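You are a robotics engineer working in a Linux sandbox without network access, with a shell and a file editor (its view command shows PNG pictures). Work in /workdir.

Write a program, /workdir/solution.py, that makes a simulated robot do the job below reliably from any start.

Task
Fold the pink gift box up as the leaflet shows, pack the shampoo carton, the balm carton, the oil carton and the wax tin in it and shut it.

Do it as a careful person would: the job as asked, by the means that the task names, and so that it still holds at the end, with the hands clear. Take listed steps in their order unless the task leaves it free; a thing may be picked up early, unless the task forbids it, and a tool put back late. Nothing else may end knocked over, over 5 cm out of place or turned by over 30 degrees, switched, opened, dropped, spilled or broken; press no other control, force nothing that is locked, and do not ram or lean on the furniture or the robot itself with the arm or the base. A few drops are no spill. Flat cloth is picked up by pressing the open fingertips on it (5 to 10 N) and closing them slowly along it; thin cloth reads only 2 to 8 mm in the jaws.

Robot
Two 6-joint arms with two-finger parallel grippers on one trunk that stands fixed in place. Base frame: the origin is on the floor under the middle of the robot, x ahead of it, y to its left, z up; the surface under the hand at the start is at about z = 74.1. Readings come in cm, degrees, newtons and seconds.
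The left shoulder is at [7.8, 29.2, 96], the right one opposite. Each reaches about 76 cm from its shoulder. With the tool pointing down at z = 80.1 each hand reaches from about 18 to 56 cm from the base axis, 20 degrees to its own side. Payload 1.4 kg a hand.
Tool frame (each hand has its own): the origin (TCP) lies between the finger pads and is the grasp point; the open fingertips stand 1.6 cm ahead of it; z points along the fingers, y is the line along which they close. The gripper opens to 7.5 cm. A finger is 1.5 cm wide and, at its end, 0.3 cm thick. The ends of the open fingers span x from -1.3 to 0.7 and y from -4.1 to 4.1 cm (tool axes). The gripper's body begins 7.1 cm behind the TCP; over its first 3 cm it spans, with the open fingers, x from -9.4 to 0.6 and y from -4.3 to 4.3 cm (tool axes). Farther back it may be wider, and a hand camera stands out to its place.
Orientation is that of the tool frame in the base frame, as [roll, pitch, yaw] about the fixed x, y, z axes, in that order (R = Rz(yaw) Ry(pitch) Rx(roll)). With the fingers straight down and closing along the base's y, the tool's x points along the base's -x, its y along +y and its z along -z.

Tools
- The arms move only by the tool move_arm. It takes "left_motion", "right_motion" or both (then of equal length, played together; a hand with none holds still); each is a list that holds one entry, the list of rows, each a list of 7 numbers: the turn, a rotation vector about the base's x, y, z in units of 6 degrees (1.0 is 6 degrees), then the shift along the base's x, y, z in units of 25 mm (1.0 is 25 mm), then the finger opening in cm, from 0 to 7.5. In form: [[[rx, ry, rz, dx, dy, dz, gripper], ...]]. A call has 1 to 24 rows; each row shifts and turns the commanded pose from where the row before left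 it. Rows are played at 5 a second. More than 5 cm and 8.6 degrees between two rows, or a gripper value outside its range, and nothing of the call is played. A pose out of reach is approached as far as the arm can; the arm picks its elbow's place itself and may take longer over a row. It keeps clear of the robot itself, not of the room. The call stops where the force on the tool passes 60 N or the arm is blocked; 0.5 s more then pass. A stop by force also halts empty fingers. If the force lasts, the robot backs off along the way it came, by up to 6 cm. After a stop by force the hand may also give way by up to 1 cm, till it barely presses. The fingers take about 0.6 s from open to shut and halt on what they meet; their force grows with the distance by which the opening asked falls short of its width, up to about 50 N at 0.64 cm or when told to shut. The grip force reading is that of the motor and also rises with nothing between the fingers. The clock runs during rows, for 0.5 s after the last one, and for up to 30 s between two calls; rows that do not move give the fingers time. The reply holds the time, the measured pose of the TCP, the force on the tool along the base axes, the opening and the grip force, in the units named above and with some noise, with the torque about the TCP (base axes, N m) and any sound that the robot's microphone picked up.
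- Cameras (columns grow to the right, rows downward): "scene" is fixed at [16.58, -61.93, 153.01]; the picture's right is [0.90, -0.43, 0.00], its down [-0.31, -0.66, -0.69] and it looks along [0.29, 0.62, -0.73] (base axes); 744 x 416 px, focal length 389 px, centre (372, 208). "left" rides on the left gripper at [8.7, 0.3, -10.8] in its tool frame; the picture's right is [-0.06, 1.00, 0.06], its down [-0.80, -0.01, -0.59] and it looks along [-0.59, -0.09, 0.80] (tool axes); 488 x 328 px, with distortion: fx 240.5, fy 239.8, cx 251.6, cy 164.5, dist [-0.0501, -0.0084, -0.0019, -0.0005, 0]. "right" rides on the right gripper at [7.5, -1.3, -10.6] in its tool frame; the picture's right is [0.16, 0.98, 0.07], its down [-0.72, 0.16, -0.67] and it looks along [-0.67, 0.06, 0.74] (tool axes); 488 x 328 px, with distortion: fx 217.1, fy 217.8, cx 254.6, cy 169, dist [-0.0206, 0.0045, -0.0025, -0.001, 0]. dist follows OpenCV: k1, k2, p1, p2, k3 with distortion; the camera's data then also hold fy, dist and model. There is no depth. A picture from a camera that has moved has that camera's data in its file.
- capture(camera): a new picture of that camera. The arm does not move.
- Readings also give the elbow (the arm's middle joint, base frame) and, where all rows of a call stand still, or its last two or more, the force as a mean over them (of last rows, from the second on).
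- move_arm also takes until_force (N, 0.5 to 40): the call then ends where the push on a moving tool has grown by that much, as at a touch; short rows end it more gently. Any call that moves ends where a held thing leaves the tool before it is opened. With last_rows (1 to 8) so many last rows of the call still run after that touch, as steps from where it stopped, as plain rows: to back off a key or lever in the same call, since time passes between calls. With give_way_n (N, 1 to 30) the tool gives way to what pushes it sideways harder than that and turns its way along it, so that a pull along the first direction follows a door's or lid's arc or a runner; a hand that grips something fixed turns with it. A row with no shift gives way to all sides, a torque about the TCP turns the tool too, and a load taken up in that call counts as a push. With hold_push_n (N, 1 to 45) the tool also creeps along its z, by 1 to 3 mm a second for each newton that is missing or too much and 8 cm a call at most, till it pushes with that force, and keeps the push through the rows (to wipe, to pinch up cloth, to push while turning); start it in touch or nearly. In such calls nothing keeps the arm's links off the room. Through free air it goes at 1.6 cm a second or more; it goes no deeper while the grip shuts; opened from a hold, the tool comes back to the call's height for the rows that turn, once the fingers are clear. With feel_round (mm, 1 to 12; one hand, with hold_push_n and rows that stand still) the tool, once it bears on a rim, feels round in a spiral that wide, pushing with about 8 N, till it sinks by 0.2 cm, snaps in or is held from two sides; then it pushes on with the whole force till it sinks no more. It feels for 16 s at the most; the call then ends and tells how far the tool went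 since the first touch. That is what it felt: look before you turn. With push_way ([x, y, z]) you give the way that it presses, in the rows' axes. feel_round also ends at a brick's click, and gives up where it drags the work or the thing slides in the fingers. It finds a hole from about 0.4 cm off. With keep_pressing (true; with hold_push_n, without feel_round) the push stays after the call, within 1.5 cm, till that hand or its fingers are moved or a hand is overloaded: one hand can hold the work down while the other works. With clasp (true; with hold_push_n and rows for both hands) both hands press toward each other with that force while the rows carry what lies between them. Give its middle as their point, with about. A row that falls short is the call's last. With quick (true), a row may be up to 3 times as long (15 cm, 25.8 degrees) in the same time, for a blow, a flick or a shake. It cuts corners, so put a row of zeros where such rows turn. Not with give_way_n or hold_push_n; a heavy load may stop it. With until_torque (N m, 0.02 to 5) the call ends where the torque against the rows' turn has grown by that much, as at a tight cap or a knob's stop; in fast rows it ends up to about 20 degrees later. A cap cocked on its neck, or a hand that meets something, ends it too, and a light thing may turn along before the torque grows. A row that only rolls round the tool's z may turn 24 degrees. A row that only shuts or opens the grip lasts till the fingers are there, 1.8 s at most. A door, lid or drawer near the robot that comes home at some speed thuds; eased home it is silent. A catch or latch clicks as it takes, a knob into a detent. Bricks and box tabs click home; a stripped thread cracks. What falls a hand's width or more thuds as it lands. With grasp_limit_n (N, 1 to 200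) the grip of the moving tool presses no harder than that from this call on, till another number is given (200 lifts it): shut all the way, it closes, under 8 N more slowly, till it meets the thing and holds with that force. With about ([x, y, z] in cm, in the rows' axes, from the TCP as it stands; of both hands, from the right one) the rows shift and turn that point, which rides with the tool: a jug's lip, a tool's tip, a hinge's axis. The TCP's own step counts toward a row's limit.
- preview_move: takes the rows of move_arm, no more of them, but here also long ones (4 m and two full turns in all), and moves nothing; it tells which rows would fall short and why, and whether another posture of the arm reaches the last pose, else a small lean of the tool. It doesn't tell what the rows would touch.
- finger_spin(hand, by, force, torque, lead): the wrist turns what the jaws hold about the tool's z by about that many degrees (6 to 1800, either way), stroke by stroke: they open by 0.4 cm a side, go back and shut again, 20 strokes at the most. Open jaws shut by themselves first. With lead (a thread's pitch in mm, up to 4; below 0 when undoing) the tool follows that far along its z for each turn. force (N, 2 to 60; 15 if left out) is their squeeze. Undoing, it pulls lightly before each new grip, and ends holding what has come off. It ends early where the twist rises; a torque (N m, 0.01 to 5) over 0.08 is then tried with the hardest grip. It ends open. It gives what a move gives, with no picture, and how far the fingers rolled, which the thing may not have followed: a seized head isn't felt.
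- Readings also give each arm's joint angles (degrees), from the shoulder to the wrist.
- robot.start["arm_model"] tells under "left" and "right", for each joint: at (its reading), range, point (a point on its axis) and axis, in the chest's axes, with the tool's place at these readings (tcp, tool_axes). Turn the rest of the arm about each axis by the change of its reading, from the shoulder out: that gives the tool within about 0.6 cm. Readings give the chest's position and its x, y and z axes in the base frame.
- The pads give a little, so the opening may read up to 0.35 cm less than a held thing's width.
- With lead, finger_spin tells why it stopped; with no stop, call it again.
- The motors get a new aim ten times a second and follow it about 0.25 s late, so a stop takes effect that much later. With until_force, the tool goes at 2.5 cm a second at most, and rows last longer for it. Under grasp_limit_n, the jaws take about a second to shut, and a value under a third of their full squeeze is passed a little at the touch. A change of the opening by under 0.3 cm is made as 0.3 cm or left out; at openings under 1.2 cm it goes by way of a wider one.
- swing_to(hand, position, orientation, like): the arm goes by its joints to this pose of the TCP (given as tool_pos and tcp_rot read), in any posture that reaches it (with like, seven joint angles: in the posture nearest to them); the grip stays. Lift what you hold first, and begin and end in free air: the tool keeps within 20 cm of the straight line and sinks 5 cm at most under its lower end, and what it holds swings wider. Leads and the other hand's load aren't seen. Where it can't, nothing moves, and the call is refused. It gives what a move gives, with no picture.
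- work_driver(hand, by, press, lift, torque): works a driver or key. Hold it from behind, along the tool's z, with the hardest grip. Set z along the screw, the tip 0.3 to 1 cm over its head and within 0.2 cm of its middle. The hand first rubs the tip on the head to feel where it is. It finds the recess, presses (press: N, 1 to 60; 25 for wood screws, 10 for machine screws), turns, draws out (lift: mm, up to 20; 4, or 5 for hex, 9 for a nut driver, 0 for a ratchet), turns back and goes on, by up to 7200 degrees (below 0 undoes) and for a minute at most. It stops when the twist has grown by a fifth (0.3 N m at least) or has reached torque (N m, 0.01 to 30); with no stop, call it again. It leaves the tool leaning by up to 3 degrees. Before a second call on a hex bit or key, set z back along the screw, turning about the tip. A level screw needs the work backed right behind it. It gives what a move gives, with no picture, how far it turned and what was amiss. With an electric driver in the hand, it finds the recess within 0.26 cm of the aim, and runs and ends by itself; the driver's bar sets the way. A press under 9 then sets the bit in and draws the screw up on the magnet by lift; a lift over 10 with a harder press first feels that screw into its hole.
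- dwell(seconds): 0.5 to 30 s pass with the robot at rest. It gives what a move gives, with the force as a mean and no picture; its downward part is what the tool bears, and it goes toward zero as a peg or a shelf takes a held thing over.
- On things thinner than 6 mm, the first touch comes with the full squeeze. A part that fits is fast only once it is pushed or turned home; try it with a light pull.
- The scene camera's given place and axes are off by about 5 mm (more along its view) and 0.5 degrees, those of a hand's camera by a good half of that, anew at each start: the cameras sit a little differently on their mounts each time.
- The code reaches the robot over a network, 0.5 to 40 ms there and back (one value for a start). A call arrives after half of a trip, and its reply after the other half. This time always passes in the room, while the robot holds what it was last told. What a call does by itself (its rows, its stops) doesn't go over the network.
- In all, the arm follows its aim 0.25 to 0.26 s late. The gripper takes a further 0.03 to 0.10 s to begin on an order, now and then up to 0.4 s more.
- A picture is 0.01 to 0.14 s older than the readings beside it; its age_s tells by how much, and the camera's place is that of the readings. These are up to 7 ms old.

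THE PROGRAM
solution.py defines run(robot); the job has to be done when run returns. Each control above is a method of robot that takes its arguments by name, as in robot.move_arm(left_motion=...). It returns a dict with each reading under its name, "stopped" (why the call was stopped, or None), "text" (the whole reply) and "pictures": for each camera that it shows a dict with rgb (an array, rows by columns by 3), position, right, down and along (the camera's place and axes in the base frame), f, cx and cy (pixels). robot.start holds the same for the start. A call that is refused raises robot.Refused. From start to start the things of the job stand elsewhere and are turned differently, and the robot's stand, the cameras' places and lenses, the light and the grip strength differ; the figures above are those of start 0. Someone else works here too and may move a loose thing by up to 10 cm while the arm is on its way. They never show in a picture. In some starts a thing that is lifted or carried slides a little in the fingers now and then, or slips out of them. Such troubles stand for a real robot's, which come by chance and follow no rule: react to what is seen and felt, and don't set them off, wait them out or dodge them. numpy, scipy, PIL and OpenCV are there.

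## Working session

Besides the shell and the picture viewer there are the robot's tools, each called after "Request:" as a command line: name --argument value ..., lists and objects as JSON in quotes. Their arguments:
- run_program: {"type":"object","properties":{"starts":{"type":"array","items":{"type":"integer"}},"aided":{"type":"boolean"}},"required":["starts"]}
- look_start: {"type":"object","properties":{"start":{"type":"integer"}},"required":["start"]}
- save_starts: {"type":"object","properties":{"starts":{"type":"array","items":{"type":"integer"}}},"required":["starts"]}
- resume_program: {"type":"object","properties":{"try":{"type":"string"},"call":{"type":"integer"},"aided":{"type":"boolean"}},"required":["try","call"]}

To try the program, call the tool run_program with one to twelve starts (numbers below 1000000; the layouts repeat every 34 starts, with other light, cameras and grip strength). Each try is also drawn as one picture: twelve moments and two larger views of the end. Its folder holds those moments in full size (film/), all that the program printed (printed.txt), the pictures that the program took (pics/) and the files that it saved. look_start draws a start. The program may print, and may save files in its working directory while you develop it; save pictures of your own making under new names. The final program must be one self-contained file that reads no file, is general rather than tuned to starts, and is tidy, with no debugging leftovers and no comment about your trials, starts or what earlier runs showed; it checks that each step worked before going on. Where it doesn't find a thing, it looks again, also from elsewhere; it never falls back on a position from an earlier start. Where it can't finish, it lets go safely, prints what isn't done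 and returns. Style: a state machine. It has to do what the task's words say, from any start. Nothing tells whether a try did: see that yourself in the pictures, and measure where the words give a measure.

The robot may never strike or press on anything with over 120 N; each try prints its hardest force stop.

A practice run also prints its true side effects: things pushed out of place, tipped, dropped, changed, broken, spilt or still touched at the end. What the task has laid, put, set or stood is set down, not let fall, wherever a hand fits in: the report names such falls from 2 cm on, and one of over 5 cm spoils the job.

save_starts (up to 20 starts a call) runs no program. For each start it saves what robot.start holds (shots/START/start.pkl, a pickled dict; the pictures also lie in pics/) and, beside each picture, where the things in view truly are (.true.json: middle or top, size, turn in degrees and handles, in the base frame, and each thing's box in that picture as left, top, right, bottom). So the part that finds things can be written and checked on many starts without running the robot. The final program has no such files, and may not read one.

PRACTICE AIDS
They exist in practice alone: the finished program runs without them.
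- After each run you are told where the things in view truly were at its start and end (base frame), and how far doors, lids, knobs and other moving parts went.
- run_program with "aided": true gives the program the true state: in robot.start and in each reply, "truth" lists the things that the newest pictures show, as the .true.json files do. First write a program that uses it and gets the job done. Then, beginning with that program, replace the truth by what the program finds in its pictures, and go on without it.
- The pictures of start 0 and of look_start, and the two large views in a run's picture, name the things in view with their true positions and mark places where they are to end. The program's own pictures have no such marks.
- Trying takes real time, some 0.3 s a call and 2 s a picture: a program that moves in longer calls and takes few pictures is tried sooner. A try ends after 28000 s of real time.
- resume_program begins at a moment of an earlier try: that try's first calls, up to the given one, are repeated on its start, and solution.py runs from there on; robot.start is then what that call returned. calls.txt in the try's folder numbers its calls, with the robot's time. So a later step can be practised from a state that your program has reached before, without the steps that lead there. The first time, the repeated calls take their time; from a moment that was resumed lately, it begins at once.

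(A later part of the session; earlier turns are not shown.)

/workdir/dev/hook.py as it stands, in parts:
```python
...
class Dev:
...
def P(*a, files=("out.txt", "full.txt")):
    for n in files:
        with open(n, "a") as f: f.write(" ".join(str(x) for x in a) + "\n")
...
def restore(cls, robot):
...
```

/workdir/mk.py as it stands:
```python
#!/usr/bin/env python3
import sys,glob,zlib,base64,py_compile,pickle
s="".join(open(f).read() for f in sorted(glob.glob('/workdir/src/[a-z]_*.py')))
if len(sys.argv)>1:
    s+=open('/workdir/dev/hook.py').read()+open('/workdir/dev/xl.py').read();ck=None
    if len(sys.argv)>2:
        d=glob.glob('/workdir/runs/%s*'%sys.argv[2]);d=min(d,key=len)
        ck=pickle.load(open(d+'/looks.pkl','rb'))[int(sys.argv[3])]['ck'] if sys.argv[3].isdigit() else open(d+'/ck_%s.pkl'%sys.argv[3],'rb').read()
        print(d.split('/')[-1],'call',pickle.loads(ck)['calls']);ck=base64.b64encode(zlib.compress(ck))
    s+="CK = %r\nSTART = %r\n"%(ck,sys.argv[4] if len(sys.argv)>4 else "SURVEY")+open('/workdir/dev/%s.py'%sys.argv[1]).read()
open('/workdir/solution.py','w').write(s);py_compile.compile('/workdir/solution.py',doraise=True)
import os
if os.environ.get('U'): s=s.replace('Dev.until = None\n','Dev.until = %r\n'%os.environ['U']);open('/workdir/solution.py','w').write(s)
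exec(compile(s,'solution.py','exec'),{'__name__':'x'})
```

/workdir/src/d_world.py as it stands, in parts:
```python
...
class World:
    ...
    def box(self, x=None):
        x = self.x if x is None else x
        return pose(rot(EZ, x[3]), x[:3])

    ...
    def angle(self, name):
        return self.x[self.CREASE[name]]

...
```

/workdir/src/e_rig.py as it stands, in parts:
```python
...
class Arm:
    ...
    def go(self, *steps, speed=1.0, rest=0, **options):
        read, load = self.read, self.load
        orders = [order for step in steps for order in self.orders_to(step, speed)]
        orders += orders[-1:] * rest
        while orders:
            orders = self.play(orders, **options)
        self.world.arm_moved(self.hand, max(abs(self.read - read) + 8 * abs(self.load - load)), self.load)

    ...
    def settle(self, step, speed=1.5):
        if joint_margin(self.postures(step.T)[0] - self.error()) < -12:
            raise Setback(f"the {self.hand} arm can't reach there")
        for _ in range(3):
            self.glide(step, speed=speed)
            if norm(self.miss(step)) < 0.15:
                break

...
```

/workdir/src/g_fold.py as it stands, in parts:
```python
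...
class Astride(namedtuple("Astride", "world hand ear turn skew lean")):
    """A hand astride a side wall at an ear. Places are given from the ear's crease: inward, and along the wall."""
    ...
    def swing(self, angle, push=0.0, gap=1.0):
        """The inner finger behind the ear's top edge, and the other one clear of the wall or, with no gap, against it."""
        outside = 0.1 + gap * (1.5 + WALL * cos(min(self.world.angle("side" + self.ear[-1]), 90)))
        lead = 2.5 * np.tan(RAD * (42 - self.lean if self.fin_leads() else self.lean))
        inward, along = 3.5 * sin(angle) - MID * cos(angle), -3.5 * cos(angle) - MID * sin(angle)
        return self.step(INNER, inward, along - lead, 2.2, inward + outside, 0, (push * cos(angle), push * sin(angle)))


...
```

```bash
cd /workdir && cat src/e_rig.py
```

```text
# ---------------------------------------------------------------- moving

class Setback(Exception):
    """A step went wrong and may be tried again."""


class Step(namedtuple("Step", "T grip force point", defaults=((0, 0, 0), pad()))):
    """A true tool pose and an opening, with the force that this point of the tool is to exert there."""

    def raised(self, height):
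        return Step(pose(p=(0, 0, height)) @ self.T, self.grip, point=self.point)

    def load(self, hand, q, most=17):
        """How far the soft joints are commanded beyond q to give that force: not so far (cm) that the arm counts as blocked."""
        if not np.any(self.force):
            return np.zeros(6)
        (axes, points), T = joint_axes(hand, q), fk(hand, q)
        load = (np.cross(apply(T, self.point) - points, self.force) * axes).sum(1) / 100 / STIFFNESS
        return load * min(most / norm((fk(hand, q + load) - T)[:3, 3]), 24.5 / abs(load).max(), 1)


class Arm:
    def __init__(self, robot, hand, world):
        self.robot, self.hand, self.world = robot, hand, world
        self.sag, self.way = np.zeros(6), np.zeros(6)
        self.take(robot.start)
        self.grip = float(np.clip(self.width, 0, WIDE))
        self.halt()
        self.mate, self.clicks = None, 0
        self.adrift = False   # whether the robot's command may differ from self.command
        self.carried = None   # the good in the jaws, in the tool's frame

    @staticmethod
    def pose_read(reply, hand):
        return pose(Rotation.from_euler("xyz", reply[hand + "_tcp_rot"], degrees=True).as_matrix(),
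                    reply[hand + "_tool_pos"])

    def take(self, reply):
        self.read = ik(self.hand, self.pose_read(reply, self.hand))
        self.angles = reply[self.hand + "_joint angles"]
        self.width = reply[self.hand + "_grip_width"]
        self.squeeze = reply[self.hand + "_gripper_force"]
        self.force = np.array(reply[self.hand + "_ft_force"], float)

    def bend(self):
        return GEAR_GIVE * (self.read - self.command)

    def error(self):
        return self.world.joint_error(self.hand, self.read)

    def joints(self):
        return self.read + self.bend() + self.error()

    def tool(self, q):
        return self.world.base(self.hand) @ fk(self.hand, q)

    def postures(self, *poses):
        back = inv(self.world.base(self.hand))
        return np.array([ik(self.hand, back @ T) for T in poses])

    def cover(self, q, grip):
        return apply(self.world.base(self.hand), ball_places(self.hand, q, grip))

    def place(self):
        return self.tool(self.joints())

    def aimed(self):
        return self.tool(self.aim + self.error())

    def balls(self):
        return self.cover(self.joints(), self.width)

    def here(self):
        return Step(self.place(), self.grip)

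    def carry(self, good):
        """Notes how the good sits in the jaws, which centre it between them."""
        good = good.moved(inv(self.place()))
        self.carried = good.moved(pose(p=-good.place()[1] * EY))

    def orders_to(self, step, speed):
        """Commanded joints and openings that lead straight to the step, at most speed cm apart."""
        start, load, grip = self.aimed(), self.load, self.grip
        turn = rotvec(step.T[:3, :3] @ start[:3, :3].T)
        shift = apply(step.T, step.point) - apply(start, step.point)
        goal, = self.postures(step.T)
        more = step.load(self.hand, goal) - load
        n = int(max(norm(shift) / speed, (norm(turn) + norm(more)) / min(3 + 2 * speed, 7),
                    abs(step.grip - grip) / (2 * speed), abs(goal - self.error() - self.aim)[2] / (2.5 + 3 * speed))) + 1
        orders = []
        for t in np.arange(1, n + 1) / n:
            R = cv2.Rodrigues(np.radians(t * turn))[0] @ start[:3, :3]
            q, = self.postures(tool_at(R, apply(start, step.point) + t * shift, step.point))
            aim = q - self.world.joint_error(self.hand, q)
            self.way = np.clip(self.way + (aim - self.aim) / 0.15, -1, 1)
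            self.aim, self.load, self.grip = aim, load + t * more, grip + t * (step.grip - grip)
            command = aim + (1 + GEAR_GIVE) * self.load - self.sag + STICTION * self.way
            orders.append((np.clip(command, JOINT_LOW - 1, JOINT_HIGH + 1), float(np.clip(self.grip, 0, WIDE))))
        return orders

    def play(self, orders, **options):
        """Plays as many orders as one call takes, and returns those that are left."""
        rows, played = [], [(self.command, self.grip)]
        while orders:
            (before, after), (command, grip) = fk(self.hand, [self.command, orders[0][0]]), orders[0]
            turn, shift = rotvec(after[:3, :3] @ before[:3, :3].T), after[:3, 3] - before[:3, 3]
            n = int(max(norm(turn) / 8.4, norm(shift) / 4.8)) + 1
            if len(rows) + n > 24:
                break
            rows += [[*(turn / 6 / n).tolist(), *(shift / 2.5 / n).tolist(), grip]] * n
            played += [(between, grip) for between in np.linspace(self.command, command, n + 1)[1:]]
            self.command, orders = command, orders[1:]
        reply = self.robot.move_arm(**{self.hand + "_motion": [rows]}, **options)
        self.take(reply)
        self.clicks += reply["text"].count("click")
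        if reply["stopped"]:
            return self.after_stop(reply, played) + orders
        short = re.search(r"row (\d+): .*?short by ([\d.]+) cm and ([\d.]+) deg", reply["text"])
        return self.after_shortfall(played, int(short[1]), float(short[2]), float(short[3])) + orders if short else orders

    def after_stop(self, reply, played):
        """The rows still to play, if the call ended only because the card left the jaws."""
        self.mate.take(reply)
        self.adrift = self.mate.adrift = True
        card_left = re.search(r"row (\d+).*left the tool", reply["text"])
        if card_left and not self.carried:
            self.command = self.read
            self.mate.resume()
            return played[int(card_left[1]):]
        self.halt()
        self.mate.halt()
        raise Setback(f"the {self.hand} arm was stopped")

    def after_shortfall(self, played, row, cm, degrees):
        """The rows still to play after one that fell short by a little, and so ended the call."""
        (before, _), (after, _) = played[row - 1:row + 1]
        length = norm(np.diff(fk(self.hand, [before, after])[:, :3, 3], axis=0)[0])
        self.command, self.adrift = after + (before - after) * min(cm / (length + 0.01), 1), True
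        if cm > 1 or degrees > 6:
            self.aim, self.load = self.read, np.zeros(6)
            raise Setback(f"the {self.hand} arm fell short")
        return played[row + 1:]

    def halt(self):
        """After a stop, an arm is commanded to about where it is."""
        self.command, self.aim, self.load = self.read, self.read, np.zeros(6)

    def resume(self):
        """Takes up the command that the other arm's stop has ended."""
        command, self.command = self.command, self.read
        self.play([(command, self.grip)])

    def realign(self):
        """Rows only add to the robot's command, which a stop leaves uncertain. A swing in free air sets it outright."""
        T = fk(self.hand, self.aim)
        with suppress(self.robot.Refused):
            self.take(self.robot.swing_to(hand=self.hand, position=T[:3, 3].tolist(), like=list(self.angles),
                                          orientation=Rotation.from_matrix(T[:3, :3]).as_euler("xyz", degrees=True).tolist()))
            self.command, self.sag, self.adrift = self.aim, np.zeros(6), False

    def go(self, *steps, speed=1.0, rest=0, **options):
        read, load = self.read, self.load
        orders = [order for step in steps for order in self.orders_to(step, speed)]
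        orders += orders[-1:] * rest
        while orders:
            orders = self.play(orders, **options)
        self.world.arm_moved(self.hand, max(abs(self.read - read) + 8 * abs(self.load - load)), self.load)

    def glide(self, *steps, speed=3.0, **options):
        """A move that ends in free air, and so shows how far the joints sag."""
        self.go(*steps, speed=speed, rest=1, **options)
        if self.adrift:
            self.realign()
        self.sag += np.clip(0.7 * (self.read - self.aim), -0.7, 0.7)

    def relax(self):
        """Stops pushing, where the hand is."""
        self.go(self.here(), speed=0.6)

    def nip(self):
        """Sets an opening a little under the present one; the gripper ignores an order that differs too little from the last."""
        self.grip = self.width - 0.3 if abs(self.width - 0.3 - self.grip) > 0.31 else self.grip - 0.31

    def miss(self, step):
        return apply(self.place(), step.point) - apply(step.T, step.point)

    def settle(self, step, speed=1.5):
        if joint_margin(self.postures(step.T)[0] - self.error()) < -12:
            raise Setback(f"the {self.hand} arm can't reach there")
        for _ in range(3):
            self.glide(step, speed=speed)
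            if norm(self.miss(step)) < 0.15:
                break

    def follow(self, steps, push, most, stride=0.8):
        """Pushes along closely spaced steps, as hard as it takes up to a limit; tells whether it got to the end."""
        places = np.array([apply(step.T, step.point) for step in steps])
        ways = np.gradient(places, axis=0)
        along = np.append(0, np.cumsum(norm(np.diff(places, axis=0))))
        done, stalls = 0.0, 0
        while done < along[-1] - 0.5 * stride and stalls < 3:
            i = min(np.searchsorted(along, done + stride), len(steps) - 1)
            self.go(steps[i]._replace(force=steps[i].force + push * unit(ways[i])), speed=0.5)
            got = along[np.argmin([norm(self.miss(step)) for step in steps])]
            push = np.clip(push + 2.5 * (along[i] - got), 0, most)
            stalls, done = stalls + (push == most and got < done + 0.1), got
        return stalls < 3


class Rig:
    """Both arms and the cameras, and the room they have."""

    def __init__(self, robot):
        self.robot = robot
        self.world = World({hand: inv(Arm.pose_read(robot.start, hand)) @ View(hand, robot.start["pictures"][hand]).T
                            for hand in HANDS})
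        self.arms = {hand: Arm(robot, hand, self.world) for hand in HANDS}
        for hand in HANDS:
            self.arms[hand].mate = self.arms[OTHER[hand]]
        self.gains = dict.fromkeys(CAMERAS, 1)
        self.doubts = {}   # the ranges of the creases that are being worked on
        self.chosen, self.failed = [], []   # the stances last chosen, and those that ended in a setback
        for camera in CAMERAS:
            view = self.view_of(camera, robot.start)
            self.gains[camera] = view.grey_gains(self.world.eye(view), self.world.x[2])

    def picture(self, camera):
        return self.view_of(camera, self.robot.capture(camera=camera))

    def view_of(self, camera, reply):
        view = View(camera, reply["pictures"][camera], self.gains[camera])
        if camera in HANDS:
            arm = self.arms[camera]
            view.read = arm.read = ik(camera, view.T @ inv(self.world.mounts[camera]))
            view.bend = arm.bend()
        eye = self.world.eye(view)
        for hand, arm in self.arms.items():
            view.hide_balls(eye, arm.balls(), RADII + (0.1 if hand == camera else 0.7))
            if camera == "scene":
                base, _, elbow = frames(hand, arm.joints())[:3, :3, 3]
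                view.hide_balls(eye, np.vstack([np.linspace(base, elbow, 7), base - 6 * EZ]), [5] * 8)
        return view

    def goods_about(self, but=None):
        world = self.world
        goods = [*world.goods.values(), *(good.moved(world.box()) for good in world.packed.values())]
        return [good for good in goods if good.name != but]

    def inspect(self, cameras=CAMERAS, earlier=()):
        """A look that finds out anew how the creases stand that are being worked on."""
        return self.look(cameras, self.doubts, earlier)

    def look(self, cameras=CAMERAS, doubts=None, earlier=()):
        """Updates the box from new pictures; doubts gives the range of each crease whose angle is not known."""
        views = [self.picture(camera) for camera in cameras]
        carried = [arm.carried.moved(arm.place()) for arm in self.arms.values() if arm.carried]
        masks = {view: view.free.copy() for view in (*earlier, *views)}
        for view, good in itertools.product(masks, self.goods_about() + carried):
            if good.name not in self.world.packed or self.world.angle("lid") < 45:
                view.hide(view.project(self.world.eye(view), good._replace(size=good.size + (1, 1, 0)).corners()))
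        self.world.update(list(masks), doubts or {})
        for view, mask in masks.items():
            view.free = mask
        return views

    def standing(self, but=None):
        """Blocks for the goods and for the panels that rise from the table, but for one and what it carries."""
        poses = {name: T for name, T in self.world.poses().items() if but not in lineage(name)}
        blocks = [block for block in panel_blocks(poses) if top_of(block) > self.world.x[2] + 1]
        return blocks + [good.block() for good in self.goods_about(but)]

    def loose(self):
        """Blocks for the loose goods, with a margin around them."""
        return [good._replace(size=good.size + (2, 2, 0)).block() for good in self.world.goods.values()]

    def inland(self, points):
        """How far behind the table's near edge these points lie."""
        return apply(inv(self.world.table), points)[..., 0]

    def off_leaflet(self, points):
        """How far these points are from the space behind the blank where the leaflet stands."""
        inland, aside, height = np.moveaxis(apply(inv(self.world.table), points) - self.world.x[2] * EZ, -1, 0)
        return np.maximum(self.world.depth + 0.25 * height - inland, abs(aside) - 26)

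    def room(self, hand, steps, blocks=(), handled=(), beyond=0):
        """The least room (cm) that these steps leave to the joints' ends and to all around; and the arm's balls.

        The fingers may touch the handled blocks, and the arm may go so far beyond the border of the leaflet's space.
        """
        arm = self.arms[hand]
        q = arm.postures(*[step.T for step in steps])
        room = joint_margin(q - arm.error()).min() / 3
        if room < -3:
            return room, None
        loads = np.array([step.load(hand, posture, 21) for step, posture in zip(steps, q)])
        grips, pressing = np.array([step.grip for step in steps]), abs(loads).max(1) > 3
        balls, sprung = arm.cover(q, grips), arm.cover(q + loads, grips)
        swept, height = np.concatenate([balls, sprung[pressing]]), balls[..., 2] - self.world.x[2]
        gaps = [room, joint_margin(q + loads - arm.error()) / 3, (21.5 - norm(sprung - balls)[:, 1]) / 2,
                (q[:, 2] - JOINT_LOW[2] - 12 * pressing) / 3,
                (swept[..., 0] - RADII - np.interp(swept[..., 2], (90, 100), (16, 14)))[:, BALLS[:, 0] == 6],
                (height - RADII)[:, ~BLADE], self.off_leaflet(balls) + beyond - RADII]
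        gaps += [self.inland(apply(step.T, step.point)) - 1 for step in steps if step.force[2] < -10]
        gaps += [block_distance(balls, *block) - RADII + 1 for block in blocks]
        gaps += [(block_distance(balls, *block) - RADII)[:, ~BLADE] + 1 for block in handled]
        return min(np.min(gap) for gap in gaps), swept

    @staticmethod
    def apart(balls, others):
        """The room between two arms, over any number of postures of each."""
        a, b = balls.reshape(-1, 3), others.reshape(-1, 3)
        return (cdist(a, b) - np.resize(RADII, len(a))[:, None] - np.resize(RADII, len(b))).min() - 3

    def rank(self, options, *around):
        """Options (cost, hand, steps, payload) as (room, cost, hand, balls, payload), the best first."""
        ranked = [(*self.room(hand, steps, *around), cost, hand, payload) for cost, hand, steps, payload in options]
        ranked = [(room, cost + 0.8 * self.failed.count(payload[1:]), hand, balls, payload)
                  for room, balls, cost, hand, payload in ranked if room > -1]
        return sorted(ranked, key=lambda option: option[1] - self.comfort(option[0]))

    @staticmethod
    def comfort(room):
        return -6 * np.exp(-room)

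    def best(self, ranked):
        """The best of the ranked options, and how good it is."""
        return (self.comfort(ranked[0][0]) - ranked[0][1], ranked[0][4]) if ranked else (-np.inf, None)

    def choose(self, works, holds):
        """The best pair of ranked options that go with each other, and how good it is."""
        best = (-np.inf, None, None)
        for room, cost, hand, balls, work in works:
            for room2, cost2, hand2, balls2, hold in holds:
                score = self.comfort(room) + self.comfort(room2) - cost - cost2
                if score <= best[0]:
                    break
                if hand2 != hand:
                    score += self.comfort(self.apart(balls, balls2) / 2)
                    best = max(best, (score, work, hold), key=lambda pair: pair[0])
        return best

    def over(self, step):
        """The step, lifted clear of all that stands on the table."""
        step = step.raised(max(self.world.x[2] + WALL + 2.8 - apply(step.T, pad())[2], 0))
        balls = BALLS[BALLS[:, 0] == 6]
        places = apply(step.T, balls[:, 1:4] + np.outer(balls[:, 5], EY) * step.grip / 2)
        places = np.vstack([places] + [arm.carried.moved(step.T).corners() for arm in self.arms.values() if arm.carried])
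        lifts, radii = np.arange(0, 20.0), np.pad(balls[:, 4], (0, len(places) - len(balls)))
        close = [(block_distance(places + lifts[:, None, None] * EZ, *block) - radii).min(1) < 2 for block in self.standing()]
        return step.raised(max(lifts[np.any(close, 0)], default=-1) + 1 if close else 0)

    def parked(self, hand):
        return Step(pose(DOWN, (32, 36 * SIDE[hand], self.world.x[2] + 19)), self.arms[hand].grip)

    def route(self, hand, start, goal):
        """Steps from one pose to another by the joints, never sinking below the lower end, and over all in between."""
        arm = self.arms[hand]
        a, b = arm.postures(start.T, goal.T)
        shares = np.linspace(0, 1, 3 * int(abs(b - a).max() / 12) + 4)
        steps = [Step(arm.tool(a + t * (b - a)), start.grip + t * (goal.grip - start.grip)) for t in shares]
        heights, clear = np.transpose([(apply(step.T, pad())[2], apply(self.over(step).T, pad())[2]) for step in steps])
        rises = np.maximum(maximum_filter1d(clear * (clear > heights + 0.3), 5), np.maximum(heights, min(heights[[0, -1]]))) - heights
        path = [step.raised(rise) for step, rise in zip(steps[::3], rises[::3])]
        return path[int(rises[0] < 0.5):] + [steps[-1]] * int(rises[-1] > 0.01)

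    def travel(self, **goals):
        """Brings the hands to these steps in free air, one at a time, by the shortest way with room."""
        blocks, best = self.standing(), (-np.inf, [])
        for parks in ((), ("left",), ("right",), HANDS, HANDS[::-1]):
            for order in itertools.permutations(goals) if set(parks) <= set(goals) else ():
                now, legs, room = {hand: arm.here() for hand, arm in self.arms.items()}, [], np.inf
                for hand, goal in [(hand, self.parked(hand)) for hand in parks] + [(hand, goals[hand]) for hand in order]:
                    steps, still, mate = self.route(hand, now[hand], goal), now[OTHER[hand]], self.arms[OTHER[hand]]
                    free, balls = self.room(hand, steps, blocks)
                    if balls is not None:
                        free = min(free, self.apart(balls, mate.cover(mate.postures(still.T)[0], still.grip)) / 2)
                    room, now[hand] = min(room, free), goal
                    legs.append((hand, steps))
                score = self.comfort(room) - 0.1 * sum(len(steps) for _, steps in legs)
                if score > best[0]:
                    best = (score, legs)
        for hand, steps in best[1]:
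            if len(steps) > 1 or not np.allclose(steps[0].T, self.arms[hand].place(), atol=0.05, rtol=0.02):
                self.arms[hand].adrift |= abs(self.arms[hand].sag).max() > 0.8
                self.arms[hand].glide(*steps, speed=4.0)

    def park(self):
        self.travel(**{hand: self.parked(hand) for hand in HANDS})

    def overlook(self):
        """Looks at the box with the hands at the chest, where they hide least of it, and from over its two ends."""
        (x, y, z), views = self.world.x[:3], []
        for place in ((27, 0, z + 22), (min(x, 38), y + 4, z + 17)):
            self.travel(**{hand: self.over(Step(pose(DOWN, place + 16 * SIDE[hand] * EY), 0.5)) for hand in HANDS})
            views += [self.picture(camera) for camera in CAMERAS]
        self.inspect((), views)
        return views

    def alone(self, hand, step):
        """Brings one hand over the step, with the other out of the way."""
        self.travel(**{OTHER[hand]: self.parked(OTHER[hand]), hand: self.over(step)})

    def lift(self, *hands):
        """Takes the hands straight up, leaning them back where the arm could not follow else."""
        for hand in hands:
            arm = self.arms[hand]
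            here, axis = arm.here(), joint_axes(hand, arm.read)[0][1]
            ups = [self.over(here._replace(T=tool_at(rot(axis, -lean) @ here.T[:3, :3], apply(here.T, pad()))))
                   for lean in (0, 10, 20, 35, -15)]
            arm.glide(max(ups, key=lambda up: min(joint_margin(arm.postures(up.T)[0] - arm.error()), 2)), speed=2.0)
```

```bash
cd /workdir && cat dev/hook.py dev/x1.py; cat h.sh; ls runs | tail -15
```

```text
# ======== dev hook
import pickle, base64, zlib, traceback, time
np.set_printoptions(suppress=True, linewidth=200, precision=2)
SHORT = {"left side":"side-","right side":"side+","left front ear":"front ear-","right front ear":"front ear+","left back ear":"back ear-","right back ear":"back ear+","front wall":"front","wall top":"rim","inner wall":"inner","back wall":"back","lid":"lid","left lid wing":"wing-","right lid wing":"wing+","lid flap":"flap"}
AB = {n: n.replace("front ear", "fe").replace("back ear", "be").replace("side", "s").replace("wing", "w") for n in NAMES}
class Dev:
    ang = {}; box = None; things = {}; calls = 0; clock = 0; verbose = True; rig = None; looks = []; cheat = True; said = {}; keep = True; fine = ()
def P(*a, files=("out.txt", "full.txt")):
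    for n in files:
        with open(n, "a") as f: f.write(" ".join(str(x) for x in a) + "\n")
def V(*a): P(*a, files=("full.txt",))
def dnote(r):
    for t in r.get("truth") or []:
        n = t["name"].replace("pink gift box ", "")
        if n in SHORT: Dev.ang[SHORT[n]] = t["now"]
        elif n == "pink gift box": Dev.box = t
        else: Dev.things[n] = t
    Dev.clock = r.get("clock", Dev.clock)
def differs(n, a):
    b = Dev.said.get(n, 0)
    if n != "box": return abs(a - b) >= 2
    return b == 0 or (abs(np.array(a.replace("t", "").split(","), float) - np.array(b.replace("t", "").split(","), float)) > (0.25, 0.25, 1.5, 1.5)).any()
def tstr(full=False):
    now = {AB[n]: int(round(a)) for n, a in Dev.ang.items()}
    if Dev.box: now["box"] = "%.1f,%.1f,%.0f,t%s" % (*Dev.box["centre"][:2], Dev.box["yaw"], Dev.box["tilt"])
    s = " ".join(f"{n}={a}" for n, a in now.items() if (a != 0 if full else differs(n, a)))
    Dev.said.update({n: a for n, a in now.items() if full or differs(n, a)})
    return s
class Spy:
    def __init__(s, r): s._r = r; s.start = r.start; s.Refused = r.Refused; dnote(r.start)
    def __getattr__(s, n):
        def f(**kw):
            Dev.calls += 1
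            r = getattr(s._r, n)(**kw); dnote(r)
            if n != "capture":
                for l in r["text"].split("\n"):
                    if not l.startswith(("clock", "left_", "right_", "chest")) and "joints allow" not in l and "stops so far" not in l: P("  >>", l[:200], *([r["left_ft_force"], r["right_ft_force"]] if l.startswith("stopped") else []))
            return r
        return f
_go = Arm.go
def go(self, *steps, **kw):
    try: _go(self, *steps, **kw)
    finally:
        if steps:
            B = inv(self.world.box()); s = steps[-1]; t = tstr()
            (P if Dev.verbose > (not t) else V)(f"  {self.hand[0]}", apply(B @ self.place(), s.point).round(1), "m", (B[:3, :3] @ self.miss(s)).round(1), "F", (B[:3, :3] @ -self.force).round().astype(int), "g%.1f/%.0f" % (self.width, self.squeeze), t, *["%.1f" % a for n, a in sorted(Dev.ang.items()) if AB[n] in Dev.fine])
Arm.go = go
_ra = Arm.realign
def ra(self):
    d = self.read - self.command; _ra(self); P("  realign", self.hand, d.round(1), (self.read - self.command).round(1), self.adrift)
Arm.realign = ra
_look = Rig.look
def slim(v):
    return dict(camera=v.camera, T=v.T, pic=v.pic, free=np.packbits(v.free), read=v.read, bend=v.bend)
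_vi = View.__init__
def vi(self, camera, picture, gains=1):
    _vi(self, camera, picture, gains); self.pic = dict(picture, gains=gains); self.pic["rgb"] = cv2.imencode(".png", np.asarray(picture["rgb"], np.uint8))[1]
View.__init__ = vi
def look(self, cameras=(*HANDS, "scene"), doubts=None, earlier=()):
    W = self.world; x0, P0 = W.x.copy(), W.P.copy()
    views = _look(self, cameras, doubts, earlier)
    if Dev.keep: Dev.looks.append(dict(views=[slim(v) for v in (*earlier, *views)], ck=pickle.dumps(snap(self)), x=x0, P=P0, x1=W.x.copy(), doubts=doubts, ang=dict(Dev.ang), box=Dev.box, things=dict(Dev.things), mounts=W.mounts, call=Dev.calls))
    hit, due = map(np.array, W.support(views, W.x, 1.5, False))
    bad = {n: (round(W.angle(n)), round(a)) for n, a in Dev.ang.items() if abs(W.angle(n) - a) > 5 + 12 * (a < 0) or n in "&".join(doubts or {}).split("&")}
    e = W.x[:4] - [*Dev.box["centre"][:2], Dev.box["foot_top_z"][0], Dev.box["yaw"]] if Dev.box else W.x[:4]
    loud = bad or Dev.verbose > 1 or abs(e[:3]).max() > 2.5 or hit.sum() < 0.5 * due.sum()
    (P if loud else V)(f" look#{len(Dev.looks)-1} c{Dev.calls}", "".join(c[0] for c in cameras), "%.2f" % (hit.sum() / (due.sum() + 1)), e.round(1), " ".join(f"{AB[n]}:{a}/{b}" for n, (a, b) in bad.items()))
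    if Dev.cheat:
        for n, (a, b) in bad.items():
            if abs(a - b) > 6: W.expect(n, b, 2)
    return views
Rig.look = look
def snap(rig):
    return dict(world={k: v for k, v in rig.world.__dict__.items() if k not in ("goods", "packed")}, goods={n: tuple(g) for n, g in rig.world.goods.items()}, packed={n: tuple(g) for n, g in rig.world.packed.items()},
             arms={h: {k: (v and tuple(v) if k == "carried" else v) for k, v in a.__dict__.items() if k not in ("robot", "world", "mate")} for h, a in rig.arms.items()},
             rig={k: v for k, v in rig.__dict__.items() if k not in ("robot", "world", "arms")}, ang=Dev.ang, box=Dev.box, things=Dev.things, calls=Dev.calls)
def checkpoint(rig, tag):
    pickle.dump(snap(rig), open(f"ck_{tag}.pkl", "wb")); P(f"CK {tag} c{Dev.calls} t={Dev.clock:.0f}", tstr(True))
def restore(cls, robot):
    d = pickle.loads(zlib.decompress(base64.b64decode(CK)))
    rig = cls.__new__(cls); rig.chosen = []; rig.failed = []; rig.__dict__.update(d["rig"]); rig.robot = robot
    rig.world = World(None); rig.world.__dict__.update(d["world"]); rig.arms = {}
    rig.world.goods = {n: Good(*g) for n, g in d["goods"].items()}
    rig.world.packed = {n: Good(*g) for n, g in d.get("packed", {}).items()}
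    for h in HANDS:
        a = rig.arms[h] = Arm.__new__(Arm); a.clicks = 0; a.adrift = True; a.angles = robot.start[h + "_joint angles"]; a.__dict__.update(d["arms"][h]); a.robot, a.world, a.carried = robot, rig.world, a.carried and Good(*a.carried)
    for h in HANDS: rig.arms[h].mate = rig.arms[OTHER[h]]
    if any(len(r) > 2 for r in rig.doubts.values()): rig.doubts = {}
    Dev.ang, Dev.box, Dev.things, Dev.calls = d["ang"], d["box"], d["things"], d["calls"]; tstr()
    return rig
def short(s): return None if s is None else " ".join(str(np.round(x, 1).tolist() if isinstance(x, (float, tuple)) else x) for x in s[1:])
def run(robot):
    try: main(Spy(robot))
    except Halt: pass
    except Exception: P(traceback.format_exc()[-900:])
    P(f"END call {Dev.calls} t={Dev.clock:.0f}", tstr(True))
    pickle.dump(Dev.looks, open("looks.pkl", "wb"))
def main(robot):
    Dev.cheat = False; Dev.verbose = 0; Dev.maxfails = 14; Dev.until = None
    work(restore(Job, robot) if CK else Job(robot), State[START])
#!/bin/bash
# h.sh RUN 'from-regex' N [skip]: N compact lines of full.txt from the first match on
awk "/$2/{f=1} f" $(ls -d /workdir/runs/${1}* | awk '{print length, $0}' | sort -n | head -1 | cut -d' ' -f2)/full.txt | sed 's/  */ /g; s/\[ /[/g; s/ \]/]/g; s/rim:80... inner:99...//; s/hand out of reach, approached as far as the arm can//' | head -$3 | tail -n +${4:-1} | cut -c1-135
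117_start6
118_start25
119_start14
119_start2
119_start29
119_start3
119_start30
119_start31
119_start32
119_start33
119_start6
119_start7
120_start14
121_start14
122_start31
```

```bash
cd /workdir && cat dev/xl.py; grep -n "stopped" runs/119_start31/full.txt | head; grep -n "stopped" runs/11[5-9]_start*/full.txt | cut -c1-220 | head -40
```

```text
_attempt = attempt
class Halt(Exception): pass
Dev.until = None; Dev.fails = 0; Dev.maxfails = 99; Dev.ck = True
def attempt(job, step):
    t = time.process_time(); P("==", step.__name__)
    try: step(job); ok = True
    except (Setback, job.robot.Refused) as e: P("SETBACK", str(e)[:200], traceback.extract_tb(e.__traceback__)[-1].name, [f.name for f in traceback.extract_tb(e.__traceback__)[1:4]]); ok = False
    if ok and Dev.ck and step.__name__ != "recover": checkpoint(job, step.__name__)
    P("   cpu %.0f" % (time.process_time() - t))
    Dev.fails += not ok
    if Dev.fails > Dev.maxfails or (ok and step.__name__ == Dev.until): raise Halt
    return ok
def trace(cls, *names):
    for n in names:
        def f(self, *a, _f=getattr(cls, n), _n=n, **k):
            P(" ", _n, *[short(x) if isinstance(x, (Stance, Astride, Hold)) else x.name if isinstance(x, Good) else x.hand if isinstance(x, Arm) else np.round(x, 1) if isinstance(x, (float, np.ndarray)) else x for x in a]); return _f(self, *a, **k)
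        setattr(cls, n, f)
trace(Folder, "drag", "slide", "crack", "ratchet", "poke_ear", "turn_ear", "scoop_front", "roll_front", "seat_front", "curl_front", "press_tabs", "raise_lid", "press", "bear_down")
trace(Packer, "pick", "stow", "draw_near", "set_down"); trace(Job, "bend_flap", "spread")
396:  >> stopped in row 9 (right hand): the force on the tool passed its limit at 112 N (the readings are from after the stop); the commanded pose is now the measured one [-0.1, -0.4, 1.6] [0.3, 0.0, -0.8]
398:SETBACK the left arm was stopped after_stop ['fold_ears', 'f', 'turn_ear']
runs/115_start22/full.txt:763:  >> stopped in row 3 (left hand): the held thing left the tool; the commanded pose is now the measured one [0.3, -0.2, -0.4] [0.5, 0.1, 0.1]
runs/115_start22/full.txt:1090:  >> stopped in row 8 (right hand): the held thing left the tool; the commanded pose is now the measured one [0.9, -0.1, 1.0] [1.8, -0.5, 0.3]
runs/115_start22/full.txt:1092:SETBACK the right arm was stopped after_stop ['pack', 'f', 'stow']
runs/115_start23/full.txt:206:  >> stopped in row 8 (right hand): the held thing left the tool; the commanded pose is now the measured one [-0.4, -0.3, -0.4] [0.2, -1.4, 0.4]
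runs/115_start23/full.txt:497:  >> stopped in row 4 (right hand): the held thing left the tool; the commanded pose is now the measured one [-0.8, -0.6, 1.8] [0.9, -0.9, 1.9]
runs/115_start23/full.txt:499:  >> stopped in row 3 (right hand): the held thing left the tool; the commanded pose is now the measured one [-1.4, 0.6, 3.4] [0.1, 1.0, 1.8]
runs/115_start24/full.txt:518:  >> stopped in row 4 (right hand): the held thing left the tool; the commanded pose is now the measured one [-1.0, 2.3, 7.3] [1.4, -0.1, 0.9]
runs/115_start26/full.txt:425:  >> stopped in row 3 (right hand): the held thing left the tool; the commanded pose is now the measured one [0.7, -0.1, 1.2] [-1.0, 0.4, 0.2]
runs/115_start28/full.txt:431:  >> stopped in row 3 (right hand): the held thing left the tool; the commanded pose is now the measured one [-0.2, -0.4, 1.0] [-0.5, -0.4, 0.7]
runs/115_start6/full.txt:82:  >> stopped in row 3 (left hand): the arm was blocked (hand on something outside); the commanded pose is now the measured one [0.7, -0.5, 1.3] [0.7, -0.1, -0.4]
runs/115_start6/full.txt:84:SETBACK the left arm was stopped after_stop ['fold_sides', 'crease', 'f']
runs/115_start6/full.txt:1144:  >> stopped in row 3 (right hand): the arm was blocked (hand on something outside); the commanded pose is now the measured one [0.1, -0.2, 0.1] [-0.5, -0.7, 2.0]
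runs/115_start6/full.txt:1146:SETBACK the right arm was stopped after_stop ['fold_front', 'f', 'crack']
runs/117_start6/full.txt:29:  >> stopped in row 1 (right hand): the arm was blocked (hand on something outside); the commanded pose is now the measured one [-0.3, -0.2, -0.6] [-4.6, -3.8, 3.4]
runs/117_start6/full.txt:31:the right arm was stopped
runs/117_start6/full.txt:40:  >> stopped in row 16 (right hand): the force on the tool passed its limit at 71 N (the readings are from after the stop); the commanded pose is now the measured one [-0.8, 0.2, 0.9] [-0.1, 1
runs/117_start6/full.txt:42:the right arm was stopped
runs/117_start6/full.txt:49:  >> stopped in row 9 (right hand): the force on the tool passed its limit at 81 N (the readings are from after the stop); the commanded pose is now the measured one [0.5, 0.6, 0.1] [1.2, 0.7,
runs/117_start6/full.txt:51:the right arm was stopped
runs/119_start14/full.txt:247:  >> stopped in row 4 (right hand): the held thing left the tool; the commanded pose is now the measured one [0.7, -0.5, -0.6] [0.4, 0.1, 0.7]
runs/119_start14/full.txt:463:  >> stopped in row 4 (right hand): the held thing left the tool; the commanded pose is now the measured one [-0.3, 1.9, 7.2] [-0.4, -1.3, -0.2]
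runs/119_start2/full.txt:439:  >> stopped in row 3 (right hand): the held thing left the tool; the commanded pose is now the measured one [0.7, -0.3, 1.3] [0.1, -1.0, 0.2]
runs/119_start29/full.txt:463:  >> stopped in row 3 (right hand): the held thing left the tool; the commanded pose is now the measured one [1.3, -1.7, 0.6] [-0.2, -0.6, 0.1]
runs/119_start29/full.txt:793:  >> stopped in row 9 (left hand): the held thing left the tool; the commanded pose is now the measured one [1.0, 0.4, 0.1] [-1.2, 0.9, 0.4]
runs/119_start29/full.txt:795:SETBACK the left arm was stopped after_stop ['pack', 'f', 'stow']
runs/119_start3/full.txt:464:  >> stopped in row 4 (right hand): the held thing left the tool; the commanded pose is now the measured one [-0.4, 0.6, 1.8] [0.3, 0.3, 1.4]
runs/119_start3/full.txt:798:  >> stopped in row 5 (right hand): the held thing left the tool; the commanded pose is now the measured one [0.4, -0.2, 0.7] [0.7, 0.7, -0.4]
runs/119_start3/full.txt:800:SETBACK the right arm was stopped after_stop ['pack', 'f', 'pick']
runs/119_start30/full.txt:429:  >> stopped in row 3 (right hand): the held thing left the tool; the commanded pose is now the measured one [0.6, 0.5, 0.1] [0.1, 0.2, -0.8]
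runs/119_start31/full.txt:396:  >> stopped in row 9 (right hand): the force on the tool passed its limit at 112 N (the readings are from after the stop); the commanded pose is now the measured one [-0.1, -0.4, 1.6] [0.3,
runs/119_start31/full.txt:398:SETBACK the left arm was stopped after_stop ['fold_ears', 'f', 'turn_ear']
runs/119_start33/full.txt:140:  >> stopped in row 16 (right hand): the held thing left the tool; the commanded pose is now the measured one [0.0, 0.1, 0.2] [1.6, -0.1, 2.1]
runs/119_start33/full.txt:677:  >> stopped in row 4 (right hand): the held thing left the tool; the commanded pose is now the measured one [-0.3, 1.1, 0.5] [-0.3, 0.4, 0.8]
runs/119_start7/full.txt:416:  >> stopped in row 4 (right hand): the held thing left the tool; the commanded pose is now the measured one [-0.8, -0.3, 0.7] [0.6, -0.5, 1.2]
```

```bash
cd /workdir && cat dev/x3.py; cat runs/122_start31/full.txt | sed 's/  */ /g' | cut -c1-140 | tail -40
```

```text
def main(robot):
    Dev.cheat = False; Dev.verbose = 2
    job = restore(Job, robot); s = Astride(job.world, "left", "back ear-", -90, 0, 36); arm = job.arms["left"]; start = job.world.angle(s.ear) - 25
    arm.settle(s.swing(start))
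    arm.go(*[s.swing(angle, 1.5) for angle in np.linspace(start, 110, 5)], s.swing(130, 1.5, 0.25), speed=0.6)
    for a in (145, 155, 162, 167, 170, 173, 176, 178, 178):
        arm.go(s.swing(a, 0, 0), speed=0.3, grasp_limit_n=25); r = robot.dwell(seconds=0.5); P(r["right_ft_force"])
 l [-8.1 11.4 2.1] m [-0.2 0.1 -0.1] F [-1 1 0] g3.1/0 
 l [-8.1 11.4 2.1] m [-0.3 0.1 -0.1] F [0 0 0] g3.1/0 
 l [-8. 11.4 2.1] m [-0.1 0. -0.1] F [0 0 0] g3.1/0 
 l [-6.5 5.7 2.3] m [-0.1 -0.2 0.1] F [ 1 -2 0] g3.3/0 be-=131
 l [-7.3 5.6 2.1] m [-0.2 0.3 -0.1] F [ 0 -2 -1] g2.0/0 be-=145 s-=91
[-0.9, -1.3, 15.8]
 l [-7.7 5.5 2. ] m [-0.2 0.5 -0.2] F [-1 -2 0] g1.7/0 be-=154
[-0.7, -1.7, 15.6]
 l [-8.2 5.4 2. ] m [-0.2 0.6 -0.2] F [-2 0 0] g1.3/0 be-=160
[-0.6, -0.3, 15.1]
 l [-8.4 5.3 1.9] m [-0.2 0.6 -0.3] F [ 0 -1 1] g0.9/0 be-=167
[1.4, -1.1, 14.9]
 l [-8.6 5.3 2. ] m [-0.2 0.6 -0.2] F [-2 0 0] g0.7/25 be-=172
[-0.4, -1.0, 15.2]
 l [-8.7 5.2 2. ] m [-0.2 0.6 -0.2] F [-1 -1 0] g0.6/60 
[-0.3, -1.1, 14.7]
 l [-8.8 5.2 2. ] m [-0.1 0.6 -0.2] F [-1 -1 0] g0.7/10 
[0.1, -1.5, 15.0]
 l [-8.9 5.2 2. ] m [ 0. 0.6 -0.2] F [ 0 -1 0] g0.6/22 
[0.2, -1.0, 15.7]
 l [-8.9 5.2 2. ] m [ 0. 0.6 -0.2] F [0 0 0] g0.6/22 
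[-1.8, -0.6, 14.8]
END call 460 t=629 be-=172 s-=90 be+=93 fe-=92 fe+=94 s+=86 box=43.1,0.0,0,t0
```

```bash
cd /workdir && for d in runs/11[59]_start*; do echo -n "$(basename $d) n=$(grep -c turn_ear $d/full.txt) "; grep "^CK fold_ears" $d/full.txt | tail -1 | cut -d' ' -f5-; done
```

```text
115_start22 n=4 be+=92 fe+=93 s+=88 s-=85 be-=93 fe-=92 box=38.9,8.0,172,t0
115_start23 n=6 fe-=93 s-=87 be-=96 fe+=97 s+=86 be+=92 box=41.1,-8.0,5,t0
115_start24 n=4 s-=86 fe-=92 be-=92 be+=91 s+=84 fe+=93 box=42.4,-0.5,26,t0
115_start25 n=4 be-=91 fe-=90 s-=81 be+=92 s+=87 fe+=92 box=40.4,-8.7,-1,t0
115_start26 n=4 fe-=92 be-=91 s-=85 be+=91 s+=86 fe+=93 box=38.4,0.3,13,t0
115_start27 n=4 fe-=90 s-=87 be-=91 fe+=93 s+=85 be+=93 box=40.2,-16.0,14,t0
115_start28 n=5 be-=91 s-=85 fe-=90 fe+=92 s+=85 be+=97 box=37.6,-7.5,0,t0
115_start6 n=13 be-=90 s-=79 fe-=92 s+=86 fe+=93 be+=90 box=35.7,-8.5,-12,t0
119_start14 n=4 be-=91 fe-=93 s-=88 be+=93 s+=86 fe+=91 box=40.1,-7.5,0,t0
119_start2 n=4 s-=85 fe-=93 be-=93 be+=90 s+=84 fe+=92 box=39.7,-0.2,16,t0
119_start29 n=4 s-=87 fe-=92 be-=93 s+=85 fe+=93 be+=90 box=39.3,-16.1,22,t0
119_start3 n=5 fe-=91 s-=85 be-=92 fe+=97 s+=85 be+=92 box=49.0,-16.2,22,t0
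119_start30 n=4 fe-=92 s-=86 be-=92 be+=93 s+=84 fe+=92 box=37.0,0.0,0,t0
119_start31 n=5 be-=96 s-=84 w+=1 be+=93 inner=1 fe-=92 fe+=93 s+=86 box=41.9,-0.4,0,t0
119_start32 n=4 fe-=90 s-=84 be-=92 be+=91 s+=84 fe+=92 box=38.1,-8.0,6,t0
119_start33 n=4 fe-=93 be-=93 fe+=93 s-=85 be+=93 s+=84 box=39.5,-7.8,0,t0
119_start6 n=0 119_start7 n=4 inner=1 fe-=93 be-=90 fe+=92 s-=85 s+=85 be+=90 box=39.7,-16.5,7,t0
```

```bash
cd /workdir && sed -n 380,400p runs/119_start31/full.txt | sed 's/  */ /g' | cut -c1-150; for d in runs/11[59]_start*; do grep -h "e[+-]=1[5-7][0-9]" $d/full.txt | sed 's/.*\] g/g/' | grep -o "g[0-9./]*\|[fb]e[+-]=1[5-7][0-9]" | tr '\n' ' '; echo; done
```

```text
 l [-13.3 9.8 6.2] m [-0.2 0.2 -0.1] F [ 0 -1 -1] g6.8/0 
 look#51 c427 l 0.81 [-0.1 -0.3 0. -0. ] 
 l [-13.3 9.7 1.4] m [-0.2 0.1 0.1] F [-1 -2 -2] g6.8/0 
 l [-13.3 9.7 1.3] m [-0.2 0. -0. ] F [0 0 0] g6.8/0 
 l [-13.3 9.7 1.2] m [-0.2 0.1 -0.1] F [-1 1 1] g6.8/0 
 l [-4.3 7.8 1.9] m [ 0.5 -0.8 0.6] F [ 1 -2 -1] g3.5/0 be-=96
 l [-7.6 11.9 1.2] m [ 0.1 -0.1 -0.1] F [-2 1 2] g3.5/0 be-=47
 l [-5.4 12.5 7.7] m [ 0.3 -0.1 0.2] F [0 0 1] g3.5/0 
 look#52 c436 lrs 0.84 [-0.1 -0.3 0. 0. ] be-:48/47
 turn_ear left back ear- -90 0 36 178
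 l [-8. 11.3 6.1] m [-0. -0.1 -0.1] F [1 0 2] g3.1/0 
 look#53 c438 l 0.74 [-0.1 -0.3 0. 0. ] 
 l [-8.1 11.4 2.1] m [-0.1 0. -0.1] F [ 0 0 -1] g3.1/0 
 l [-8.1 11.4 2.1] m [-0.2 0. -0.1] F [-1 0 0] g3.1/0 
 l [-8. 11.4 2.1] m [-0. 0.1 -0.1] F [1 0 1] g3.1/0 
 l [-6.7 5.8 2.3] m [-0.3 -0.1 0.1] F [ 2 -3 -1] g3.3/0 be-=132
 >> stopped in row 9 (right hand): the force on the tool passed its limit at 112 N (the readings are from after the stop); the commanded pose is now t
 l [-9.9 5.1 2.1] m [-1. 0.5 -0.1] F [ 0 0 -2] g0.6/36 be-=172 back=-2 s-=92 front=2 box=41.9,-0.3,0,t2
SETBACK the left arm was stopped after_stop ['fold_ears', 'f', 'turn_ear']
 cpu 37
== recover
g0.6/18 fe+=172 g0.6/11 be+=172 g0.6/43 fe-=172 g0.6/17 be-=172 
g0.6/26 fe+=172 g0.6/27 fe+=172 g0.6/27 be+=172 g0.6/17 fe-=172 g0.6/27 be-=172 g0.6/34 be-=172 
g0.8/37 fe+=172 g0.6/44 be+=172 g0.6/22 fe-=172 g0.6/23 be-=172 
g0.6/12 fe+=172 g0.8/29 be+=172 g0.5/12 fe-=172 g0.6/18 be-=172 
g0.9/23 fe+=172 g0.6/50 be+=172 g0.6/26 fe-=172 g0.7/45 be-=172 
g0.9/39 fe+=172 g0.6/18 be+=172 g0.5/10 fe-=172 g0.6/47 be-=172 
g0.9/34 fe+=172 g0.9/22 be+=172 g0.6/47 be+=172 g0.6/21 fe-=172 g0.6/46 be-=172 
g0.7/44 fe+=172 g0.6/42 be+=172 g0.6/15 fe-=172 g0.6/21 be-=172 
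g0.6/45 fe+=172 g0.9/36 be+=172 g0.6/19 fe-=172 g0.6/15 be-=172 
g0.6/16 fe+=172 g0.6/37 be+=172 g0.6/11 fe-=172 g0.6/17 be-=172 
g0.6/26 fe+=172 g0.6/44 be+=172 g0.6/23 fe-=172 g0.9/21 be-=172 
g0.6/24 fe+=172 g0.6/24 fe+=172 g0.6/23 be+=172 g0.5/18 fe-=172 g0.6/19 be-=172 
g0.7/39 fe+=172 g0.6/22 be+=172 g0.6/17 fe-=172 g0.6/22 be-=172 
g0.6/14 fe+=172 g0.9/33 be+=172 g0.6/14 fe-=172 g0.6/36 be-=172 
g0.8/40 fe+=172 g0.6/33 be+=172 g0.5/11 fe-=172 g0.6/19 be-=172 
g0.6/23 fe+=172 g0.6/24 be+=172 g0.5/18 fe-=172 g0.6/23 be-=172 

g0.6/20 fe+=172 g0.6/52 be+=172 g0.6/14 fe-=172 g0.6/48 be-=172 
```

```bash
cd /workdir && cat > dev/x3.py <<'E'
def main(robot):
    Dev.cheat = False; Dev.verbose = 0; Dev.keep = False
    job = restore(Job, robot); s = Astride(job.world, "left", "back ear-", -90, 0, 36); arm = job.arms["left"]; start = job.world.angle(s.ear) - 25
    arm.settle(s.swing(start))
    arm.go(*[s.swing(angle, 1.5) for angle in np.linspace(start, 110, 5)], s.swing(130, 1.5, 0.25), speed=0.6)
    x0 = job.world.x.copy(); rng = np.random.default_rng(0)
    for k in range(40):
        arm.go(s.swing(145, 0, 0), s.swing(178, 0, 0), speed=0.3, rest=2, grasp_limit_n=25)
        P("PIN", k, "%.2f/%.0f" % (arm.width, arm.squeeze), Dev.ang[s.ear], Dev.box["centre"][:2], Dev.box["tilt"])
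        arm.go(s.swing(135, 0, 0), s.swing(110), speed=0.6, grasp_limit_n=200)
        job.world.x[:3] = x0[:3] + rng.uniform(-0.25, 0.25, 3)
        arm.go(s.swing(130, 1.5, 0.25), speed=0.6)
E
./mk.py x3 119_start31 53 EARS
```

```text
119_start31 call 438
```

Request:
resume_program --try "119_start31" --call 438 --aided true

```text
start 31: the program ran to its end; ended at 831 s after 124 calls; force stops 0; side effects: care box front is still touched; care box left back ear is still touched; care box hangs over the edge; picture: runs/123_start31/film.png
truly, at the start (base frame, cm): pink gift box middle [47.2, -1.2, 73.8], turned -2.0 degrees; shampoo carton middle [49.6, -28.5, 74.9], turned 110.0 degrees; pink gift box inside top [47.2, -1.0, 74.0], turned -2.0 degrees; balm carton middle [62.9, -21.6, 74.8], turned 68.0 degrees; oil carton middle [42.7, 46.1, 74.8], turned -145.0 degrees; wax tin middle [50.9, 43.3, 74.7], turned -76.0 degrees; pink gift box left lid wing middle [37.3, 19.9, 73.8], turned to 0.0 degrees (shut 90.0, open 0.0); pink gift box left back ear middle [36.0, 9.6, 73.8], turned to 0.0 degrees (shut 90.0, open 0.0); pink gift box lid middle [47.8, 19.3, 73.8], turned to 0.0 degrees (shut 90.0, open 0.0); pink gift box lid flap middle [48.0, 28.9, 73.8], turned to 0.0 degrees (shut 90.0, open 0.0); pink gift box back wall middle [47.5, 9.3, 73.8], turned to -0.0 degrees (shut 90.0, open 0.0); pink gift box left side middle [35.7, -0.9, 73.8], turned to 0.0 degrees (shut 90.0, open 0.0); pink gift box right lid wing middle [58.3, 19.3, 73.8], turned to 0.0 degrees (shut 90.0, open 0.0); pink gift box right back ear middle [59.0, 8.9, 73.8], turned to 0.0 degrees (shut 90.0, open 0.0); pink gift box inner wall middle [46.7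, -17.1, 73.8], turned to 0.0 degrees (shut 90.0, open 0.0); pink gift box left front ear middle [35.4, -11.6, 73.8], turned to -0.0 degrees (shut 90.0, open 0.0)
truly, at the end (base frame, cm): pink gift box middle [42.6, -1.1, 73.8], turned -4.0 degrees; shampoo carton middle [49.6, -28.5, 74.9], turned 110.0 degrees; pink gift box inside top [42.6, -0.9, 74.0], turned -4.0 degrees; balm carton middle [62.9, -21.6, 74.8], turned 68.0 degrees; oil carton middle [42.7, 46.1, 74.8], turned -145.0 degrees; wax tin middle [50.9, 43.3, 74.7], turned -76.0 degrees; pink gift box inner wall middle [41.5, -16.9, 73.9], turned to 1.1 degrees (shut 90.0, open 0.0); pink gift box left back ear middle [36.0, 5.6, 76.2], turned to 126.4 degrees (shut 90.0, open 0.0); pink gift box wall top middle [41.7, -14.3, 73.8], turned to 0.4 degrees (shut 90.0, open 0.0); pink gift box front wall middle [41.9, -11.6, 73.8], turned to -0.0 degrees (shut 90.0, open 0.0); pink gift box left side middle [33.4, -0.5, 76.2], turned to 89.5 degrees (shut 90.0, open 0.0); pink gift box back wall middle [43.3, 9.4, 73.8], turned to -0.1 degrees (shut 90.0, open 0.0); pink gift box right front ear middle [48.5, -9.2, 76.4], turned to 93.2 degrees (shut 90.0, open 0.0); pink gift box left front ear middle [35.8, -8.4, 76.2], turned to 92.3 degrees (shut 90.0, open 0.0); pink gift box left lid wing middle [33.5, 20.4, 73.8], turned to 0.0 degrees (shut 90.0, open 0.0); pink gift box right back ear middle [49.8, 6.1, 76.4], turned to 92.7 degrees (shut 90.0, open 0.0)
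truly, parts that move: pink gift box left lid wing turns from 90 (shut) to 0 (open) degrees: 0 at the start, 0 to 0 on the way, 0 at the end; pink gift box left back ear turns from 90 (shut) to 0 (open) degrees: 0 at the start, 0 to 172 on the way, 126.4 at the end; pink gift box lid turns from 90 (shut) to 0 (open) degrees: 0 at the start, 0 to 0.1 on the way, 0.1 at the end; pink gift box lid flap turns from 90 (shut) to 0 (open) degrees: 0 at the start, 0 to 0 on the way, 0 at the end; pink gift box back wall turns from 90 (shut) to 0 (open) degrees: -0 at the start, -0.3 to -0 on the way, -0.1 at the end; pink gift box left side turns from 90 (shut) to 0 (open) degrees: 0 at the start, 0 to 93.4 on the way, 89.5 at the end; pink gift box right lid wing turns from 90 (shut) to 0 (open) degrees: 0 at the start, 0 to 0 on the way, 0 at the end; pink gift box right back ear turns from 90 (shut) to 0 (open) degrees: 0 at the start, 0 to 92.9 on the way, 92.7 at the end
```

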